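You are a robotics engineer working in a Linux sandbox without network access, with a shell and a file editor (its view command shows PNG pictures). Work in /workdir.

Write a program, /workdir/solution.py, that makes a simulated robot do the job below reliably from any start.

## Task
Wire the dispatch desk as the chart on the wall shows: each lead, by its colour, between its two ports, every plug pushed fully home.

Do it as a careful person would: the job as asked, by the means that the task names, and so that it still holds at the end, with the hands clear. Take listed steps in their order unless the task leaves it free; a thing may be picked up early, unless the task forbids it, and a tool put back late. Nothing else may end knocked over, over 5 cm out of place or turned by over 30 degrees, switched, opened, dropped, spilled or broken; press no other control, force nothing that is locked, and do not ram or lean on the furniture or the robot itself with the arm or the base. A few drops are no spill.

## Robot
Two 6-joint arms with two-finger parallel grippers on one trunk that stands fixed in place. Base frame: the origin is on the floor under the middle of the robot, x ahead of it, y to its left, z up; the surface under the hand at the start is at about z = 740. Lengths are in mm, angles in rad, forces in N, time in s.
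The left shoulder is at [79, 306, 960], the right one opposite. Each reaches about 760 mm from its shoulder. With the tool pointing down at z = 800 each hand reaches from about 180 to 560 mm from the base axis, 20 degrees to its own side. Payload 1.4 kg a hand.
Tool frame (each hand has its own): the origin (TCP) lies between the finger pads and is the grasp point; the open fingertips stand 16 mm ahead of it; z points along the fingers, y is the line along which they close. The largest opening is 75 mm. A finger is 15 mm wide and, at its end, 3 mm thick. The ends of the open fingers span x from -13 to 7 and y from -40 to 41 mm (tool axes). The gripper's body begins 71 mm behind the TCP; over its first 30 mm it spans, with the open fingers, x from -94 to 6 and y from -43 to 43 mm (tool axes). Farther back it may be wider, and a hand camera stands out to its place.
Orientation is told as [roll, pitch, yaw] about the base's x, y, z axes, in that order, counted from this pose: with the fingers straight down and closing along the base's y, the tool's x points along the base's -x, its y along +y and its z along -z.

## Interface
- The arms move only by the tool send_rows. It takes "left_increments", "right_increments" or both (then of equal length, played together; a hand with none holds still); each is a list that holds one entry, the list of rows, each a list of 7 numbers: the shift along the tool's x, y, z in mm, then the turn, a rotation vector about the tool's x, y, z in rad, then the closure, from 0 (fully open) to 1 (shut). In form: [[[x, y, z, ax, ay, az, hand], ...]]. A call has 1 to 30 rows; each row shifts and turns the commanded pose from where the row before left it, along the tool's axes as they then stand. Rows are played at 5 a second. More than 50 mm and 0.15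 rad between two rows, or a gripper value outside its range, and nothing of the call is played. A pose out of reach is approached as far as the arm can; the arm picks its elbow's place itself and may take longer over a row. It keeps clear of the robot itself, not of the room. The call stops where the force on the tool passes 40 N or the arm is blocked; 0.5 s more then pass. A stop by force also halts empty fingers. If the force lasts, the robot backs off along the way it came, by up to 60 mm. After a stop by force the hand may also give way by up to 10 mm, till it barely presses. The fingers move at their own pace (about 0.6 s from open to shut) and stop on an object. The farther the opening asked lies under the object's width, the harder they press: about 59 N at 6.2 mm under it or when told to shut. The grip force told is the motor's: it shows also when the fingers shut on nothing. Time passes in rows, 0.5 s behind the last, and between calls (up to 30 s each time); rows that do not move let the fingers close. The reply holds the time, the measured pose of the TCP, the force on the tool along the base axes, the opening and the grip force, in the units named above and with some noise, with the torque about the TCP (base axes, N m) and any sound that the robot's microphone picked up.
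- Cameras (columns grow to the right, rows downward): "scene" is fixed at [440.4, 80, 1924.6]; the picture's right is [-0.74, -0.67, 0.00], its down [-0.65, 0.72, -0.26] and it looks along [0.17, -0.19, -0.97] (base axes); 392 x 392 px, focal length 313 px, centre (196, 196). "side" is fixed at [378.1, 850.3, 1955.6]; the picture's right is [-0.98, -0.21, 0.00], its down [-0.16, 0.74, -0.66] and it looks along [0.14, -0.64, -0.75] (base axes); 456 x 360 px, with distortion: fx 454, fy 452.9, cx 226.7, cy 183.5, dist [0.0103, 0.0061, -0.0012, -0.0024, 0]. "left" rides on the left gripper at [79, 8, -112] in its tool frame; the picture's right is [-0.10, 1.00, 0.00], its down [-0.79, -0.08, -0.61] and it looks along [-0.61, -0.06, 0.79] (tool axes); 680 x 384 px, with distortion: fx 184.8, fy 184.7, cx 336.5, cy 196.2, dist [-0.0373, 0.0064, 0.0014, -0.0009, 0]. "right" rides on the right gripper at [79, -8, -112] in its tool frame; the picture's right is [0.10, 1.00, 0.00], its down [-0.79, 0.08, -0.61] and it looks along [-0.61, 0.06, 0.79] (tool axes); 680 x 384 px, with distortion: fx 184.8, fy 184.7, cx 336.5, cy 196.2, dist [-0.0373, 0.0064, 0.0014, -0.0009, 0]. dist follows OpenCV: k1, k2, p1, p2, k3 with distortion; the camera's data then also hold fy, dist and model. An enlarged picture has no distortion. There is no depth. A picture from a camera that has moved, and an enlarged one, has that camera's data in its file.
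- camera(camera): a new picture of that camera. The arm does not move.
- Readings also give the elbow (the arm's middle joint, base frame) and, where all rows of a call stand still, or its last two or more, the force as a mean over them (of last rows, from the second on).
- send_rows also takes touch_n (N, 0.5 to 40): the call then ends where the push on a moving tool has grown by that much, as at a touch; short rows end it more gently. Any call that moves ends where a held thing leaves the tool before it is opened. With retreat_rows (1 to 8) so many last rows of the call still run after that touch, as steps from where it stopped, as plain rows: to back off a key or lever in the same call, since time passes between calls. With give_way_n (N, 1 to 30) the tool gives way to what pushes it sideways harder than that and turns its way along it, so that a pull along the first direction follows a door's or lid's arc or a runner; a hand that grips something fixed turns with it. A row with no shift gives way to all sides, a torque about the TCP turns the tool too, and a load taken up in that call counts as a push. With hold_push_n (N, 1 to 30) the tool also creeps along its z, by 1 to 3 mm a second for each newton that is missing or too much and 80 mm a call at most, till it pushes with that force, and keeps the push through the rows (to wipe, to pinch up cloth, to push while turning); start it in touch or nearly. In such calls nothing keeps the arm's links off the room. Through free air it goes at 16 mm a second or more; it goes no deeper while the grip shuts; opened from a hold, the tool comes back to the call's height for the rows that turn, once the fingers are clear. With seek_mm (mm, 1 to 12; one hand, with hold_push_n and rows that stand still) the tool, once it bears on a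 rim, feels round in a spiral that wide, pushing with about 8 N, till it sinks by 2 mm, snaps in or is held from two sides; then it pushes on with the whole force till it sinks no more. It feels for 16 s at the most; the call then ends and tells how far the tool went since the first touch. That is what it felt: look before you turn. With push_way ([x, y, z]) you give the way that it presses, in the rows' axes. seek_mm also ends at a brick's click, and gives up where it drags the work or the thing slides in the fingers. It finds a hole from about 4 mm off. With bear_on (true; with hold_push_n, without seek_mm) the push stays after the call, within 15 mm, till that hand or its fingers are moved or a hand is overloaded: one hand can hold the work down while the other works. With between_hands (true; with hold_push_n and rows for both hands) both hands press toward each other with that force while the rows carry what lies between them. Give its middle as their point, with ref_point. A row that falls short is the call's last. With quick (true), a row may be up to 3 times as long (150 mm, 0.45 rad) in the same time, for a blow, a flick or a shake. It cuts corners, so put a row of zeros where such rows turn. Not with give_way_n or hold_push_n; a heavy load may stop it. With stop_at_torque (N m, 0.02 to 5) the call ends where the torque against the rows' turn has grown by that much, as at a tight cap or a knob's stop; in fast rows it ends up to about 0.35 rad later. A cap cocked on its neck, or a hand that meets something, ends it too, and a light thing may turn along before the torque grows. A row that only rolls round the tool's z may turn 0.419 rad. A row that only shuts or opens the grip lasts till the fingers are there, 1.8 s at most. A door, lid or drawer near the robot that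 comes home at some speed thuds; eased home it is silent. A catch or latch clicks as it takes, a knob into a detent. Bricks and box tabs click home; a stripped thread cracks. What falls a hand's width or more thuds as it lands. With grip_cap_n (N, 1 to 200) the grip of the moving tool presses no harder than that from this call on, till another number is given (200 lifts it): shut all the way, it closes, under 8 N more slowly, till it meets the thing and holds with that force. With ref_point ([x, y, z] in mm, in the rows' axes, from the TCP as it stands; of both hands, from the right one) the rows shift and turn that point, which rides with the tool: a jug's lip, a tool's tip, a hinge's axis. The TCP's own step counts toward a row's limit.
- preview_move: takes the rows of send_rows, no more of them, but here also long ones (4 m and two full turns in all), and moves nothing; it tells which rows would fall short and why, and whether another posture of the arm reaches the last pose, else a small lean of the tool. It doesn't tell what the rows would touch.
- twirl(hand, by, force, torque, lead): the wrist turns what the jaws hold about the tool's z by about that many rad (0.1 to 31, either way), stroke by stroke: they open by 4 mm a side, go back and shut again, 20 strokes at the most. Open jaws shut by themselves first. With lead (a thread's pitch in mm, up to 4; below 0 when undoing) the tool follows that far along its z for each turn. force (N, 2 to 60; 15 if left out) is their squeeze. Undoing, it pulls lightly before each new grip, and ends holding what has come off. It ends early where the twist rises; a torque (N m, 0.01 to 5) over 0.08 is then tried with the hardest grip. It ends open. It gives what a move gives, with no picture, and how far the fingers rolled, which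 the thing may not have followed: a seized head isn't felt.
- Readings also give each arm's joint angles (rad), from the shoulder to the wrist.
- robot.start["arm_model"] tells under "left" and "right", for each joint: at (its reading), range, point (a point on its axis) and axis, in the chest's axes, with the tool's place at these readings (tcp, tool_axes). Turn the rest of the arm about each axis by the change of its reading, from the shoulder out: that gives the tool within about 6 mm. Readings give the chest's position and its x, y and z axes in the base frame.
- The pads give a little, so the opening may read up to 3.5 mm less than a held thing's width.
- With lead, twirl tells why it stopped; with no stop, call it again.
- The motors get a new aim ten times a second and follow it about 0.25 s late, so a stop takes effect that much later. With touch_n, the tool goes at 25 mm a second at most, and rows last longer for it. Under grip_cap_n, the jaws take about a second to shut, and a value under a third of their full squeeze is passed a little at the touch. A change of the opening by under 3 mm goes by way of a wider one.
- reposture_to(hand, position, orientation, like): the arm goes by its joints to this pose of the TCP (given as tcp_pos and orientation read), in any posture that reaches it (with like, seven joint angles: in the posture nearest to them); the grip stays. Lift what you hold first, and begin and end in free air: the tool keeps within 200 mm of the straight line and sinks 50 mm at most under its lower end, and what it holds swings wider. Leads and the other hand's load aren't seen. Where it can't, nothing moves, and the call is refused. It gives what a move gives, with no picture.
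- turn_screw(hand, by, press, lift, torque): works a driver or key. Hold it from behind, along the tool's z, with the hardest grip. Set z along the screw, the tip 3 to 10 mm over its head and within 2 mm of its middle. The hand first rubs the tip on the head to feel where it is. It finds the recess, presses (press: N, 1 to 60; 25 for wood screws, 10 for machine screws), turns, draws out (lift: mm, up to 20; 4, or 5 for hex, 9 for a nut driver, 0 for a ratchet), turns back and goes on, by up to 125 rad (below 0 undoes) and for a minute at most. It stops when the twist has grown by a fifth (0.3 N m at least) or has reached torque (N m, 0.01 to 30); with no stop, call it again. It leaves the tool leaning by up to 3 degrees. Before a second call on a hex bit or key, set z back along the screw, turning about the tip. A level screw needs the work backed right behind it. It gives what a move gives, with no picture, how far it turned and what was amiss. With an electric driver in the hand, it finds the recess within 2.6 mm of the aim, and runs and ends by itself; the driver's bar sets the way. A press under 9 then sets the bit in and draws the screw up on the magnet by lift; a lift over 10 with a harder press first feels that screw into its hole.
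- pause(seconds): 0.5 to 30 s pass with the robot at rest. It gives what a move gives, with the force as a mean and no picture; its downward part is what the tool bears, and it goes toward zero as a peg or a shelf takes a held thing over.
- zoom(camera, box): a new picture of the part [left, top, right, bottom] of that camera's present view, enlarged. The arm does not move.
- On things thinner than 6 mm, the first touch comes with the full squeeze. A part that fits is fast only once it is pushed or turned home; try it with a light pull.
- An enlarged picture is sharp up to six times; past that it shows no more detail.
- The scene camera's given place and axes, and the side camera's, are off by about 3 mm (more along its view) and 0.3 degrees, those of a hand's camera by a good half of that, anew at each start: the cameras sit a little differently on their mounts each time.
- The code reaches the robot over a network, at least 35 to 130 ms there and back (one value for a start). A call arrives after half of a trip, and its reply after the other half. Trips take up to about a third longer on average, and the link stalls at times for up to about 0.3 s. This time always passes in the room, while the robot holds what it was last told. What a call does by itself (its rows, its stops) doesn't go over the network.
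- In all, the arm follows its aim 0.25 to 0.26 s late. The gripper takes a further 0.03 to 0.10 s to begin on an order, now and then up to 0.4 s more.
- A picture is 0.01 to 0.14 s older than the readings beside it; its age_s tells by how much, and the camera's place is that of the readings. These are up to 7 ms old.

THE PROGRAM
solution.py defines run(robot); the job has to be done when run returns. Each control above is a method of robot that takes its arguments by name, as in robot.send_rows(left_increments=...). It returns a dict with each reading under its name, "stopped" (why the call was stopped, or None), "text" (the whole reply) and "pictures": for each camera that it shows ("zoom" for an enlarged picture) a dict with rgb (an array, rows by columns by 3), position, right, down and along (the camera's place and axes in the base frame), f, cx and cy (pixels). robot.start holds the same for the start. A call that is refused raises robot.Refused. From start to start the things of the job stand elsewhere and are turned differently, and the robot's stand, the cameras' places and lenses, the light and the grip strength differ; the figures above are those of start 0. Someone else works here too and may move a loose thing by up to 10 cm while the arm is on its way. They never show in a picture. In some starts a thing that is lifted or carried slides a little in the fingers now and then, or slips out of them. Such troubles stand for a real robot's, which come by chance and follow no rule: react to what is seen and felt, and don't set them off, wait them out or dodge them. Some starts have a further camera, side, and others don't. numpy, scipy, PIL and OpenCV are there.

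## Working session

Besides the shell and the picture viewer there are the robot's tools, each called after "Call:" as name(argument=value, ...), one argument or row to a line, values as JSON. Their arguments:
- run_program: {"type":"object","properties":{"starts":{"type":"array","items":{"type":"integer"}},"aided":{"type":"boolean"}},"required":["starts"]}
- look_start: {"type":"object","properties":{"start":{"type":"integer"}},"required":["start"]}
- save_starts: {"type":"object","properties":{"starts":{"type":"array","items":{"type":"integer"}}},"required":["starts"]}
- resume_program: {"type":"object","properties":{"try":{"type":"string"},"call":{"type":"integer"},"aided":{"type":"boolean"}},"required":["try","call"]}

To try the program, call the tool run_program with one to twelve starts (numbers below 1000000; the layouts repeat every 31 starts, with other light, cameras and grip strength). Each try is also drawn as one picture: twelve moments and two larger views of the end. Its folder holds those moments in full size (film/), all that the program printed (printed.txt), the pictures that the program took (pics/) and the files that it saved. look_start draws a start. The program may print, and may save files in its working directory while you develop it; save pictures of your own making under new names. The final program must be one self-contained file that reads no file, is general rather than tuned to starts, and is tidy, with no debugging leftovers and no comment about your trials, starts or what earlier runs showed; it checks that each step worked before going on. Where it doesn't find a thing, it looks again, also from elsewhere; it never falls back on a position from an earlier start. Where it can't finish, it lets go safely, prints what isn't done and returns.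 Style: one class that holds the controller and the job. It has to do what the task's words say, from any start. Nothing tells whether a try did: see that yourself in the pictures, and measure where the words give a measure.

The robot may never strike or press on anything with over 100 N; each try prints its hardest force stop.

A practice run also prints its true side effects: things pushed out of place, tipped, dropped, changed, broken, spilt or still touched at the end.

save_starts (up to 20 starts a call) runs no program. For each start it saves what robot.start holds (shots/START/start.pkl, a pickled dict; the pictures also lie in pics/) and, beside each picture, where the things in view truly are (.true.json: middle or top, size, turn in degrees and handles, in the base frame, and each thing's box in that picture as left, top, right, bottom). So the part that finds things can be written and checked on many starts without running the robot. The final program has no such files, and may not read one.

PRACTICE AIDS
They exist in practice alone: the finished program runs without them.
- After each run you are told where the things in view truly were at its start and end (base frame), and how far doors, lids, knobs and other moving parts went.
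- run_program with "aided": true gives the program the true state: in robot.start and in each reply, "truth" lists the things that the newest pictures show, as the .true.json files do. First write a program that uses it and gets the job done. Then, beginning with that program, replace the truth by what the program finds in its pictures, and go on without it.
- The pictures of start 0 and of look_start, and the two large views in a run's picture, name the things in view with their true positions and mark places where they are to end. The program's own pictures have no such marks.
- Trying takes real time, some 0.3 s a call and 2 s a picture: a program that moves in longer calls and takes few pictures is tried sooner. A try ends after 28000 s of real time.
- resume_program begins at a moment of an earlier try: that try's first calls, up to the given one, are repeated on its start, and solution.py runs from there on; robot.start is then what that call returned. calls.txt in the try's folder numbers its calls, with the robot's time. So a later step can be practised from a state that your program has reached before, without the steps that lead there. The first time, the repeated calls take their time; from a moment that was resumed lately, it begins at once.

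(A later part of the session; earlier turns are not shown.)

```bash
cd /workdir && cat src/n_job.py | head -560
```

```text
    # ---- finding the devices

    def look_at_front(self, hand, names, slant):
        """Measures the first of these fronts that the hand gets near, which also teaches the filter about the arm."""
        rise = 70 if any(port.filled for port in self.ports) else 25
        for name, yaw in product(names, (slant, slant / 2)):
            front = apply(self.device(name), (0, 0, DEVICES[name].level))
            tool = leaning(front + about("z", yaw) @ (-115, 0, rise), yaw, 48)
            if self.room(hand, tool) > 0.08 and clearance(hand_points(hand.arm, tool, 75), self.obstacles()) > 20:
                self.travel(hand, tool)
                picture = self.close_view(hand, front, 320)
                if name not in self.track(hand, picture):
                    self.discover(hand, picture, [name])
                return

    def find_devices(self):
        """Both hands scan the row of devices, and then look at it closely from three sides."""
        self.doubt, unseen = self.first_doubt.copy(), set(DEVICES)
        for across, hand in product((170, 300, 20, 430), self.hands):
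            if unseen or across == 170:
                self.park()
                hand.opening, hand.fingers_seen = 75.0, False
                self.travel(hand, leaning((350, across * hand.side, DESK + 165), 0, 38))
                unseen -= self.discover(hand, self.close_view(hand, apply(self.tool(hand), (-45, 0, 190)), 600), DEVICES)
        for hand in sorted(self.hands, key=lambda each: each.parked):
            row = sorted(self.known, key=lambda name: -hand.side * self.device(name)[1, 3])
            for names, slant in ((row[1:] + row, 45), (row, -45), (row[::-1], -50)):
                self.look_at_front(hand, names, slant * hand.side)
            self.park()
        self.calibrated, self.registered, self.failures = True, False, 0

    # ---- mapping the desk

    def shadows(self, camera, points):
        """The part of a grid of desk points that the obstacles hide from a camera."""
        hidden = np.zeros(points.shape[:2], np.uint8)
        for frame, low, high in self.obstacles():
            spots = cast(camera, apply(frame, corners(*zip(low, high)))) - points[0, 0]
            cv2.fillConvexPoly(hidden, cv2.convexHull(np.int32(spots[:, 1::-1].round())), 1)
        return hidden > 0

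    def survey(self):
        """Maps the desk before the devices from above."""
        self.park()
        fronts = np.array([self.device(name)[:2, 3] for name in self.known])
        points = desk_points(np.round(fronts.min(0) - (310, 230)), np.round(fronts.max(0) + (60, 200)))
        scene = self.robot.start["pictures"]["scene"]
        pixels, tiles = project(scene, apply(inverse(camera_pose(scene)), points)), []
        for own in np.array_split(np.arange(points.shape[1]), 3):
            wide = slice(max(own[0] - 35, 0), own[-1] + 35)
            first, last = pixels[:, wide].min((0, 1)), pixels[:, wide].max((0, 1))
            picture = self.enlarged("scene", (first + last) / 2, len(scene["rgb"]) / (last - first).max())
            tiles.append(Record(picture=picture, own=own, wide=wide))
        self.desk = Record(points=points, tiles=tiles)
        self.draw_map()
        if not self.registered:
            self.register()
            self.draw_map()

    def draw_map(self):
        """Marks the bare desk, its front edge, the part that is free of things, the leads and the wired loops."""
        desk, top = self.desk, np.zeros(self.desk.points.shape, np.float32)
        for tile in desk.tiles:
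            desk.camera = tile.camera = shifted(camera_pose(tile.picture), (*self.state[self.scene], 0))
            view = self.view("scene", tile.picture, tile.camera, "black")
            top[:, tile.own] = seen_at(view, view.balanced, desk.points[:, tile.own])
        hidden = self.shadows(desk.camera, desk.points)
        desk.tints = np.log(blur(top, 1.0) / DESK_COLOUR + 0.01)
        desk.bare = (np.ptp(desk.tints, axis=2) < 0.1) & (np.abs(desk.tints[..., 1] + 0.3) < 0.5)
        desk.edge = desk.points[np.argmax(desk.bare.mean(1) > 0.6), 0, 0]
        desk.front = np.median([self.device(name)[0, 3] for name in self.known])
        desk.things = ndimage.maximum_filter(ndimage.uniform_filter(np.float32(desk.bare | hidden), 41) < 0.07, 45)
        desk.free = ~ndimage.maximum_filter(hidden, 7) & ~desk.things & (desk.points[..., 0] >= desk.edge) & top.any(2)
        desk.leads = {colour: np.float32(likeness(top, colour) * desk.free) for colour in CHART}
        desk.plugs = {colour: ndimage.maximum_filter(blur(lead, 3.5) > 0.68, 7) & (lead > 0.5)
                      for colour, lead in desk.leads.items()}
        wired = sum(lead * (not self.open_ports(colour)) for colour, lead in desk.leads.items())
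        desk.in_loop = np.maximum.accumulate(blur(wired, 1.5) > 0.5)

    def register(self):
        """Ties the view from above to the hands' view, by the devices' fronts and the power box's sides."""
        def residual(state):
            moved = state - self.state
            return np.array([(moved[self.devices[name][:2]] - moved[self.scene]) @ normal - offset
                             for name, normal, offset in edges]) / 3

        desk, edges = self.desk, []
        sides = [(name, self.device(name), 45, ~desk.bare, (inverse(self.device(name)) @ desk.camera)[0, 3] > 0)
                 for name in sorted(self.known)]
        if "power" in self.known:
            box, (_, width, height) = self.device("power"), DEVICES["power"].size
            lid = np.median(self.on_map(desk.tints, cast(desk.camera, apply(box, corners(35, range(-40, 41), height)))), 0)
            sides += [("power", box @ flat(35, way * (width / 2 - 4), -90 * way, 0), 10,
                       np.abs(desk.tints - lid).max(2) < 0.14, True) for way in (1, -1)]
        for name, frame, span, cover, at_top in sides:
            spots = apply(frame, corners(range(-45, 45), np.linspace(-span, span, 15), DEVICES[name].size[2] * at_top))
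            profile = self.on_map(cover, cast(desk.camera, spots)).reshape(15, -1).mean(0)
            steps = np.convolve(profile, np.repeat([0.1, -0.1], 10), "valid")
            if steps.max() > 0.6:
                edges.append((name, frame[:2, 0], steps.argmax() - 35.5))
        if edges:
            self.state, self.doubt, _ = self.revised([self.scene, *self.devices.values()], residual)
        self.registered = True

    def on_map(self, image, points):
        spots = np.atleast_2d(points)[None, :, :2] - self.desk.points[0, 0, :2]
        return sample(np.float32(image), spots[..., ::-1])[0]

    def distance_map(self, colour):
        """How far each place on the desk is from all but the lead of this colour."""
        others = sum(lead for name, lead in self.desk.leads.items() if name != colour)
        return ndimage.distance_transform_edt(self.desk.free & (blur(others, 1.0) < 0.4))

    def unseated(self, colour, camera, plugs):
        """Leaves out those of the plugs seen by a camera that are in a port."""
        seats = cast(camera, np.reshape([middle_of(self.port_pose(port)) for port in self.ports
                                         if port.filled and port.colour == colour], (-1, 3)))
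        return [plug for plug in plugs if abs(heading(plug.pose)) > 40
                or (np.linalg.norm(seats - middle_of(plug.pose), axis=1) > 22).all()]

    def search_from_above(self, colour):
        """The loose plugs of a colour in the last survey's pictures."""
        plugs = []
        for tile, kind in product(self.desk.tiles, {port.kind for port in self.open_ports(colour)}):
            plugs += find_lying(self.view("scene", tile.picture, tile.camera, colour), kind,
                                self.desk.points[:, tile.wide], self.desk.free[:, tile.wide])
        return self.unseated(colour, self.desk.camera, plugs)

    def search_by_hand(self, colour):
        """Looks over the desk with the hand cameras, for plugs that are hidden from above."""
        points, plugs = self.desk.points, []
        for hand in self.hands:
            hand.opening = 75.0
            for y in np.linspace(*points[0, [0, -1], 1], 9)[1::2]:
                if y * hand.side >= 0:
                    self.travel(hand, leaning((self.desk.front - 110, y, DESK + 190), 0, 8))
                    picture = self.close_view(hand, (self.desk.front - 120, y, DESK), 520)
                    self.track(hand, picture)
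                    view = self.view(hand.name, picture, self.camera(hand), colour)
                    allowed = (points[..., 0] > self.desk.edge - 10) & ~(self.shadows(view.camera, points) | self.desk.things)
                    for kind in {port.kind for port in self.open_ports(colour)}:
                        plugs += self.unseated(colour, view.camera, find_lying(view, kind, points, allowed))
            self.park()
        return plugs

    # ---- planning

    def open_ports(self, colour):
        return [port for port in self.ports
                if port.colour == colour and not port.filled and port.device in self.known]

    def partner(self, port):
        return next(other for other in self.ports if other.colour == port.colour and other is not port)

    def lies_under(self, colour, other):
        """Whether a lead is seen in pieces that the other lead joins up."""
        def pieces(mask):
            return (np.bincount(ndimage.label(mask, np.ones((3, 3)))[0][own]) > 40).sum()

        own = self.desk.leads[colour] > 0.3
        cover = ndimage.maximum_filter(self.desk.leads[other] > 0.3, 5) & ndimage.maximum_filter(own, 71)
        return pieces(own | cover) < pieces(own)

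    def harm(self, colour, other):
        """How much wiring a lead hinders a loose one: by lifting it, dragging over it or looping over its plugs."""
        own, others = (self.desk.leads[name] + 1e-6 for name in (colour, other))
        first, second = (self.port_pose(port)[:2, 3] for port in self.ports if port.colour == colour)
        run = np.linspace(-1, 1, 41)[:, None]
        loop = (first + second + (first - second) * np.sin(run * np.pi / 2)) / 2 - (1 - run ** 2) * (140, 0)
        gap = self.on_map(ndimage.distance_transform_edt(blur(others, 3.5) < 0.65), loop).min()
        beyond = np.subtract(*(ndimage.center_of_mass(lead ** 2)[0] for lead in (others, own)))
        return 2 * self.lies_under(colour, other) + ramp(gap, 40, 10) + 0.5 * ramp(beyond, -20, 20)

    def next_lead(self):
        """A lead that is begun comes first, else the first in the order that does the least harm."""
        def cost(order):
            ports = self.open_ports(order[0])
            begun = len(ports) == 1 or any(port.plug_seen is not None for port in ports)
            return sum(harms[pair] for pair in combinations(order, 2)) - 5 * begun + 0.6 * self.setbacks[order[0]]

        loose = [colour for colour in CHART if self.open_ports(colour) and self.setbacks[colour] < 30]
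        harms = {pair: self.harm(*pair) for pair in permutations(loose, 2)}
        return min(permutations(loose), key=cost)[0] if loose else None

    def assign(self, colour, plugs):
        """Pairs a lead's open ports with the plugs that are to go into them."""
        def misfit(port, plug):
            place = middle_of(plug.pose)
            cost = 300 * (1 - plug.merit) + 0.00015 * min(abs(place[1] - self.port_pose(port)[1, 3]), 600) ** 2
            if port.plug_seen is not None:
                cost += 0.4 * min(np.linalg.norm(place - port.plug_seen) - 120, 0)
            return cost + 300 * (1 - plug.merit) * sum(same_plug(plug.pose, old.plug) for old in self.tried if old.phantom)

        options = [[(port, plug) for plug in plugs if plug.kind == port.kind] for port in self.open_ports(colour)]
        choices = [[pair] for pairs in options for pair in pairs]
        if len(options) == 2:
            choices += [[one, other] for one, other in product(*options)
                        if not same_plug(one[1].pose, other[1].pose)]
        return min([[]] + choices, key=lambda choice: sum(misfit(*pair) - 230 for pair in choice))

    def can_plug(self, hand, port, tool_on_plug, margin):
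        """Whether a hand that holds a plug like this reaches the port and stays clear of the devices."""
        home = self.port_pose(port) @ tool_on_plug
        before = self.port_pose(port) @ pose(None, (-60, 0, 25)) @ tool_on_plug
        shape = apply(home, hand_shape(16))
        return (self.room(hand, home) > 0.1 + margin / 200 and self.room(hand, before) > 0.03 + margin / 200
                and min(clearance(shape, [self.box(port.device)]), clearance(shape, self.obstacles()) + 7) > margin
                and shape[:, 2].min() > DESK + 10)

    def can_grasp(self, hand, tool):
        """The joint room of a grasp, and how near the hand comes to things on its way down."""
        room = self.room(hand, tool)
        if room >= 0.06:
            room = min(room, self.room(hand, shifted(tool, UP * HOVER)))
        if room < 0.06:
            return room, -99.0
        shape = hand_points(hand.arm, tool, 28)
        return room, clearance(np.vstack([shape + UP * rise for rise in range(0, 80, 10)]), self.obstacles())

    def clutter(self, colour, kind, plug, at):
        """How much else lies where the fingers would grip a plug; a cable close along it counts 1, a plug more."""
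        half = PLUGS[kind].width / 2
        spots = corners(np.arange(-8, 9) - at, np.arange(-half - 9, half + 9.1), 0)
        beside, spots = np.abs(spots[:, 1]) - half, apply(plug, spots)
        cables = sum(self.on_map(lead, spots) * (name != colour or np.sign(beside - 4))
                     for name, lead in self.desk.leads.items())
        plugs = sum(self.on_map(thick, spots) for name, thick in self.desk.plugs.items() if name != colour)
        weights = ramp(beside, 9, 4) * (beside > -2) / 65
        return min(2.0, ramp(cables, 0.3, 0.8) @ weights) + 8 * plugs @ weights

    def covered(self, colour, kind, plug):
        """Whether another lead runs over a plug, where it would be caught between the fingers."""
        beside = np.outer((-1, 1), np.arange(3, 9) + PLUGS[kind].width / 2).ravel()
        zones = [apply(plug, corners(range(-32, -2), across, 0)) for across in ((-3, 0, 3), beside)]
        return any(all((self.on_map(lead, zone) > 0.45).sum() >= least for zone, least in zip(zones, (4, 14)))
                   for name, lead in self.desk.leads.items() if name != colour)

    def meets_wiring(self, colour):
        """Whether a lead touches another one that is plugged in."""
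        wired = np.any([self.desk.leads[port.colour] > 0.5 for port in self.ports
                        if port.filled and port.colour != colour], axis=0)
        return (ndimage.maximum_filter(self.desk.leads[colour] > 0.5, 15) & wired).sum() > 20

    def best_grasp(self, port, plug):
        """The best way to take a plug: fit for plugging if that can be had, else for laying it aside."""
        level = lying(plug.kind, middle_of(plug.pose), heading(plug.pose))
< truncated lines 248-304 >
..., 121, 20), (52, -52) if on_side else (0,)):
            level = lying(port.kind, spots[index], yaw)
            untwists = roll * (level[:2, 1] @ (anchor - spots[index])) * (-1) ** (port.rolls // 2) <= 0
            cost = costs[index] + 0.5 * abs(wrap(yaw - heading(here))) + 0.1 * abs(yaw) + 150 * (not untwists)
            if cost > best[0]:
                continue
            trailing = np.degrees(np.arctan2(*(spots[index] - apply(here, (-125, 0, 0))[:2])[::-1]))
            sprung = lying(port.kind, spots[index], yaw + np.clip(0.7 * wrap(trailing - yaw), -27, 27))
            for plug in (level, sprung):
                cost += 200 * max(0, 0.4 - max([self.room(taker, plug @ wanted) for taker in takers], default=0))
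            if cost > best[0]:
                continue
            spot = lying(port.kind, spots[index], yaw, 0, 90 + roll) @ pose(about("x", -90)) if roll else level
            room, space = self.can_grasp(hand, spot @ on_plug)
            cost += (200 * max(0, 0.15 - room) + 150 * self.clutter(port.colour, port.kind, level, GRIP_AT)
                     + 13 * max(0, 18 - clearance(apply(level @ wanted, hand_shape(28)), self.obstacles())))
            if space >= 14 and cost < best[0]:
                best = cost, spot
        return best

    # ---- taking a plug and laying it down

    def look_at_lying(self, hand, colour, kinds, guess):
        """The plug that a hand sees near a guess; one that points the other way has to fit clearly better."""
        view = self.view(hand.name, self.close_view(hand, middle_of(guess), 150), self.camera(hand), colour)
        best = None
        for yaws, handicap in ((range(-24, 25, 6), 0.0), ((170, 180, 190), 0.12)):
            fits = [fit_lying(view, kind, [lying(kind, middle_of(guess), heading(guess) + yaw) for yaw in yaws],
                              grid((26, 1.3), (26, 1.3), (0, 1))) for kind in kinds]
            if max(fit.merit for fit in fits) < 0.96:
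                fits = [fit_tilted(view, fit) for fit in fits]
            fit = max(fits, key=lambda each: each.merit)
            if not best or fit.merit > best.merit + handicap:
                best = fit
            if best.merit > 0.85:
                break
        return best

    def line_up(self, grasp, kinds):
        """Looks at a plug from just above its grasp, twice if it lies off; returns it and how to grip it."""
        hand, colour, tool, guess = grasp.hand, grasp.port.colour, grasp.tool, grasp.plug
        hand.opening = 40.0
        for lowest in (OVER_WIRING, 0.0):
            self.travel(hand, shifted(tool, UP * HOVER), lowest)
            if not hand.fingers_seen:
                self.look_at_fingers(hand)
            plug = self.look_at_lying(hand, colour, kinds, guess)
            (direction, pitch, roll), (_, lean, yaw, at, tilt) = attitude(plug.pose), grasp.way
            if plug.merit < 0.6 or abs(wrap(direction - heading(guess))) > 90:
                grasp.phantom = True
                raise RuntimeError(f"the {colour} plug does not lie as it was seen")
            plug.across, plug.height = PLUGS[plug.kind].width, PLUGS[plug.kind].height
            if abs(roll) > 55:
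                plug.across, plug.height, roll = plug.height, plug.across, roll - np.sign(roll) * 90
            if abs(roll) > 14:
                tilt = np.clip(roll - np.sign(roll) * 10, -30, 30)
            on_plug = grasp_on(plug.height - 2 * HIGH_GRIP * grasp.crowded, yaw, lean, at)
            tool, guess = turned(middle_of(plug.pose), direction, np.clip(pitch - 5, 0, 15), tilt) @ on_plug, plug.pose
            if self.room(hand, tool) < 0.01:
                raise RuntimeError(f"the {colour} plug lies out of the wrist's reach")
            if np.linalg.norm(twist_between(self.tool(hand), shifted(tool, UP * HOVER)) / spread(14, 12)) < 1:
                break
        return plug, on_plug, tool, plug.across + grasp.gap + abs(roll - tilt) / 6

    def descend(self, hand, tool, lowest=-14.0):
        """Lowers the tool through a pose until it bears lightly on something; returns how far above it ends."""
        rise = self.tool(hand)[2, 3] - tool[2, 3]
        for _ in range(16):
            self.steer(hand, shifted(tool, UP * max(min(rise - 3.5, 0.55 * rise), lowest)), max(3.0, rise / 5))
            before, rise = rise, self.tool(hand)[2, 3] - tool[2, 3]
            bearing = self.readings[f"{hand.name}_wrist_force"][2]
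            if bearing > (2.8 if before - rise < 1.7 else 5.0):
                self.command(hand, self.read_angles(hand) + self.tension(hand) * 2 / bearing)
                break
            if rise < lowest + 0.9:
                break
        return rise

    def reach_down(self, hand, tool, opening, level=DESK):
        """Sets the fingertips on what lies at this level, the tool having this pose as seen from above."""
        hand.opening = opening
        tool = shifted(tool, UP * (level - apply(tool, hand_shape(round(opening)))[:, 2].min()))
        rise = self.descend(hand, tool)
        if rise > 8.5:
            raise RuntimeError("something lies under the fingers")
        return shifted(tool, UP * rise)

    def close_on(self, hand, expected):
        """Grips a plug; where more is caught, the fingers slide down close along it and grip again."""
        width = self.grip(hand, 0.0)
        if width > expected - 0.4:
            self.grip(hand, width + 7)
            tool = self.tool(hand)
            self.command(hand, self.angles_for(hand, shifted(tool, UP * 8)))
            self.grip(hand, expected + 2.5)
            self.command(hand, self.angles_for(hand, shifted(tool, -UP * 3)), 4.0)
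            width = self.grip(hand, 0.0)
        return width + PAD_GIVE

    def take(self, grasp):
        """Grips a plug and lifts it; returns the port that this plug turns out to be for.

        Where it lies crowded, the fingers feel for its top and grip it above the cables beside it.
        """
        hand, colour = grasp.hand, grasp.port.colour
        ports = {port.kind: port for port in self.open_ports(colour) + [grasp.port]}
        plug, on_plug, tool, opening = self.line_up(grasp, ports)
        if grasp.crowded:
            on_top = self.reach_down(hand, tool, 2.0, DESK + plug.height)
            self.command(hand, self.angles_for(hand, shifted(on_top, UP * 8)))
            self.grip(hand, opening)
            self.descend(hand, shifted(on_top, UP * (HIGH_GRIP - plug.height)), 0.0)
        else:
            self.reach_down(hand, tool, opening)
        width = self.close_on(hand, plug.across)
        if not 8.5 < width < 21:
            raise RuntimeError(f"the fingers did not close on the {colour} plug")
        misfit, kind, on_side = min((abs(size - width) + 0.5 * (kind != plug.kind), kind, on_side) for kind in ports
                                    for on_side, size in enumerate((PLUGS[kind].width, PLUGS[kind].height)))
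        if misfit > 1.4:
            kind, on_side = plug.kind, plug.across < plug.height
        gripped = self.tool(hand) @ inverse(on_plug)
        gripped[2, 3] += np.clip((middle_of(plug.pose) - middle_of(gripped))[2] / 2, -2, 1)
        hand.plug = Record(colour=colour, kind=kind, on_side=on_side, taken_from=gripped, views={},
                           square=misfit <= 1.4 and not (grasp.crowded and kind == "barrel"),
                           in_camera=inverse(self.camera(hand)) @ gripped)
        self.command(hand, self.angles_for(hand, shifted(self.tool(hand), UP * HOVER)), 12.0)
        self.check_hold(hand)
        return ports[kind]

    def measure_hold(self, hand, where, least, picture=None):
        """Fits the plug between the fingers, anew if it has slid, and keeps a fit that scores well enough."""
        plug = hand.plug
        picture = picture or self.close_view(hand, middle_of(self.camera(hand) @ plug.in_camera), 75)
        view = plug.views[where] = self.view(hand.name, picture, pose(), plug.colour)
        for _ in range(3):
            prior = plug.in_camera
            fit = fit_held(view, [other for other in plug.views.values() if other is not view], plug.kind, prior)
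            if fit.score > least:
                plug.in_camera = fit.pose
            if np.linalg.norm(twist_between(prior, plug.in_camera)[3:]) < 0.07:
                break
        return fit.score

    def let_go(self, hand):
        """Opens the fingers a little and draws them back."""
        hand.plug = None
        self.grip(hand, np.clip(self.readings[f"{hand.name}_opening"] + 12, 20.0, 40.0))
        drawn = self.tool(hand) @ pose(None, (0, 0, -24))
        back, up = (self.angles_for(hand, tool) for tool in (drawn, shifted(drawn, UP * 22)))
        self.play(hand, self.ramp_to(hand, joint_angles(hand.arm, hand.aim), back, 9.0)
                  + self.ramp_to(hand, back, up, 12.0))

    def lay_down(self, hand, port):
        """Lays the held plug in a good place, or as far on the way there as it gets."""
        on_plug = inverse(self.held(hand))
        spot = self.resting_place(hand, port, hand.plug.taken_from, on_plug, hand.plug.on_side)[1]
        tool = spot @ on_plug
        port.rolls += hand.plug.on_side
        port.plug_seen = middle_of(spot)
        try:
            self.travel(hand, shifted(tool, UP * 20), 80.0)
        except RuntimeError:
            tool = shifted(self.tool(hand), UP * (tool - self.tool(hand))[2, 3])
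            raise
        finally:
            if hand.plug:
                self.descend(hand, tool)
                self.let_go(hand)

    def overhang(self, colour):
        """Where a lead's cable runs over the desk's front edge, if it does."""
        spots = find_cable(self.desk.leads[colour], self.desk.points)[0]
        inward = spots[:, 0] - self.desk.edge
        for spot in spots[inward < 11]:
            if (np.linalg.norm(spots[inward > 22] - spot, axis=1) < 45).any():
                return spot
        return None

    def cable_grasp(self, colour, end):
        """A hand, a pose of its tool and a place for gripping a lead's cable near its loose end."""
        spots, directions = find_cable(self.desk.leads[colour], self.desk.points)
        costs = (np.abs(np.linalg.norm(spots - end, axis=1) - 45 - 12 * (self.setbacks[colour] % 3))
                 + 8 * np.maximum(0, 16 - self.on_map(self.distance_map(colour), spots))
                 + 70 * self.on_map(self.desk.in_loop, spots))
        seats = [self.port_pose(port)[:3, 3] for port in self.ports if port.filled and port.colour == colour]
        for index in np.argsort(costs)[::6]:
            if all(np.linalg.norm(spots[index] - seat) > 120 for seat in seats):
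                for lean, hand, yaw in product((0, 20, -20), self.hands, (0, 180)):
                    tool = flat(*spots[index, :2], directions[index] + yaw) @ grasp_on(0, 0, lean, 0)
                    room, space = self.can_grasp(hand, tool)
                    if room > 0.2 and space > 12:
                        return hand, tool, spots[index]
        raise RuntimeError(f"the {colour} lead is out of reach")

    def tug_goal(self, hand, tool, spot, end, port, reach):
        """Where to take a gripped cable so that its loose end trails about `reach` mm into the open."""
        goals = corners(self.desk.front - np.arange(90, 220, 20), spot[1] + np.arange(-180, 181, 20), spot[2])
        trail, lengths = np.linalg.norm(end - spot), np.linalg.norm(end - goals, axis=1) + 1
        ends = goals + (end - goals) * (trail / lengths)[:, None]
        costs = (np.abs(lengths - trail - reach) + 0.5 * (np.linalg.norm(goals - spot, axis=1) + trail - lengths)
                 + 3 * np.maximum(0, 35 - self.on_map(self.distance_map(port.colour), ends))
                 + 40 * self.on_map(self.desk.in_loop, ends))
        if self.partner(port).filled:
            anchor = apply(self.port_pose(self.partner(port)), (-TAIL - 10, 0, 0))
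            costs += 8 * np.maximum(0, np.linalg.norm(goals - anchor, axis=1) - 0.92 * np.linalg.norm(spot - anchor))
        for goal in goals[np.argsort(costs)]:
            if self.can_grasp(hand, shifted(tool, goal - spot))[1] > 12:
                return shifted(tool, goal - spot)
        return tool

    def tug(self, colour, end):
        """Draws a lead by its cable into the open, when the plug at this end cannot be seen or taken."""
        self.tugged = colour
        for port in self.open_ports(colour):
            port.plug_seen, port.fumbles = None, 0
        hand, tool, spot = self.cable_grasp(colour, end)
        hand.opening, hand.wary = 40.0, True
        self.travel(hand, shifted(tool, UP * HOVER))
        view = self.view(hand.name, self.close_view(hand, spot, 150), self.camera(hand), colour)
        points = desk_points(spot - 35, spot + 35) - UP * 3.5
        seen = find_cable(seen_at(view, view.like, points), points)[0] - spot
        if len(seen) == 0:
            raise RuntimeError(f"the {colour} cable does not lie where it was seen")
        tool = shifted(tool, seen[np.linalg.norm(seen, axis=1).argmin()] * (1, 1, 0))
        reach, lift = (200, 100.0) if end[0] < self.desk.edge + 11 else (70, 50.0)
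        goal = self.tug_goal(hand, tool, spot, end, self.open_ports(colour)[0], reach)
        self.reach_down(hand, tool, 15.0)
        self.grip(hand, 0.0)
        self.travel(hand, shifted(goal, UP * 12), lift)
        self.let_go(hand)

    # ---- turning a plug that lay on its side

    def meeting_place(self, hand, port):
        """Where to offer the held plug to the other hand, and two grips on its nose a quarter turn apart."""
        def fits(each, tool):
            shape = hand_points(each.arm, tool, 40)
            return (self.room(each, tool) > 0.1 and clearance(shape, self.obstacles()) > 22
                    and shape[:, 2].min() > DESK + 45)

        partner = self.partner(port)
        tied = partner.filled and port.colour in SHORT_LEADS
        root = apply(self.port_pose(partner) if tied else hand.plug.taken_from, (-TAIL - 70, 0, 0))
        plugs = [turned(place, -yaw * hand.side, pitch) for yaw, pitch in product((70, 90, 110), (-15, -30))
                 for place in corners(range(280, 421, 20), range(-300, 301, 25), (DESK + 110, DESK + 135))]
        for plug in sorted(plugs, key=lambda each: np.linalg.norm(apply(each, (-TAIL - 50, 0, 0)) - root)):
            if fits(hand, plug @ inverse(self.held(hand))):
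                nose = plug @ leaning((FINGERTIP[0, 2] - NOSE_GRIP, 0, 0), 180, 90)
                for roll in range(0, 360, 90):
                    grips = [nose @ pose(about("z", roll + quarter)) for quarter in (0, 90)]
                    if all(fits(self.other(hand), tool @ pose(None, (0, 0, -back)))
                           for tool, back in product(grips, (0, HOVER))):
                        return plug, grips[::(-1) ** port.rolls]
        raise RuntimeError(f"the hands cannot meet to turn the {port.colour} plug")

    def find_offered(self, hand, grips):
```

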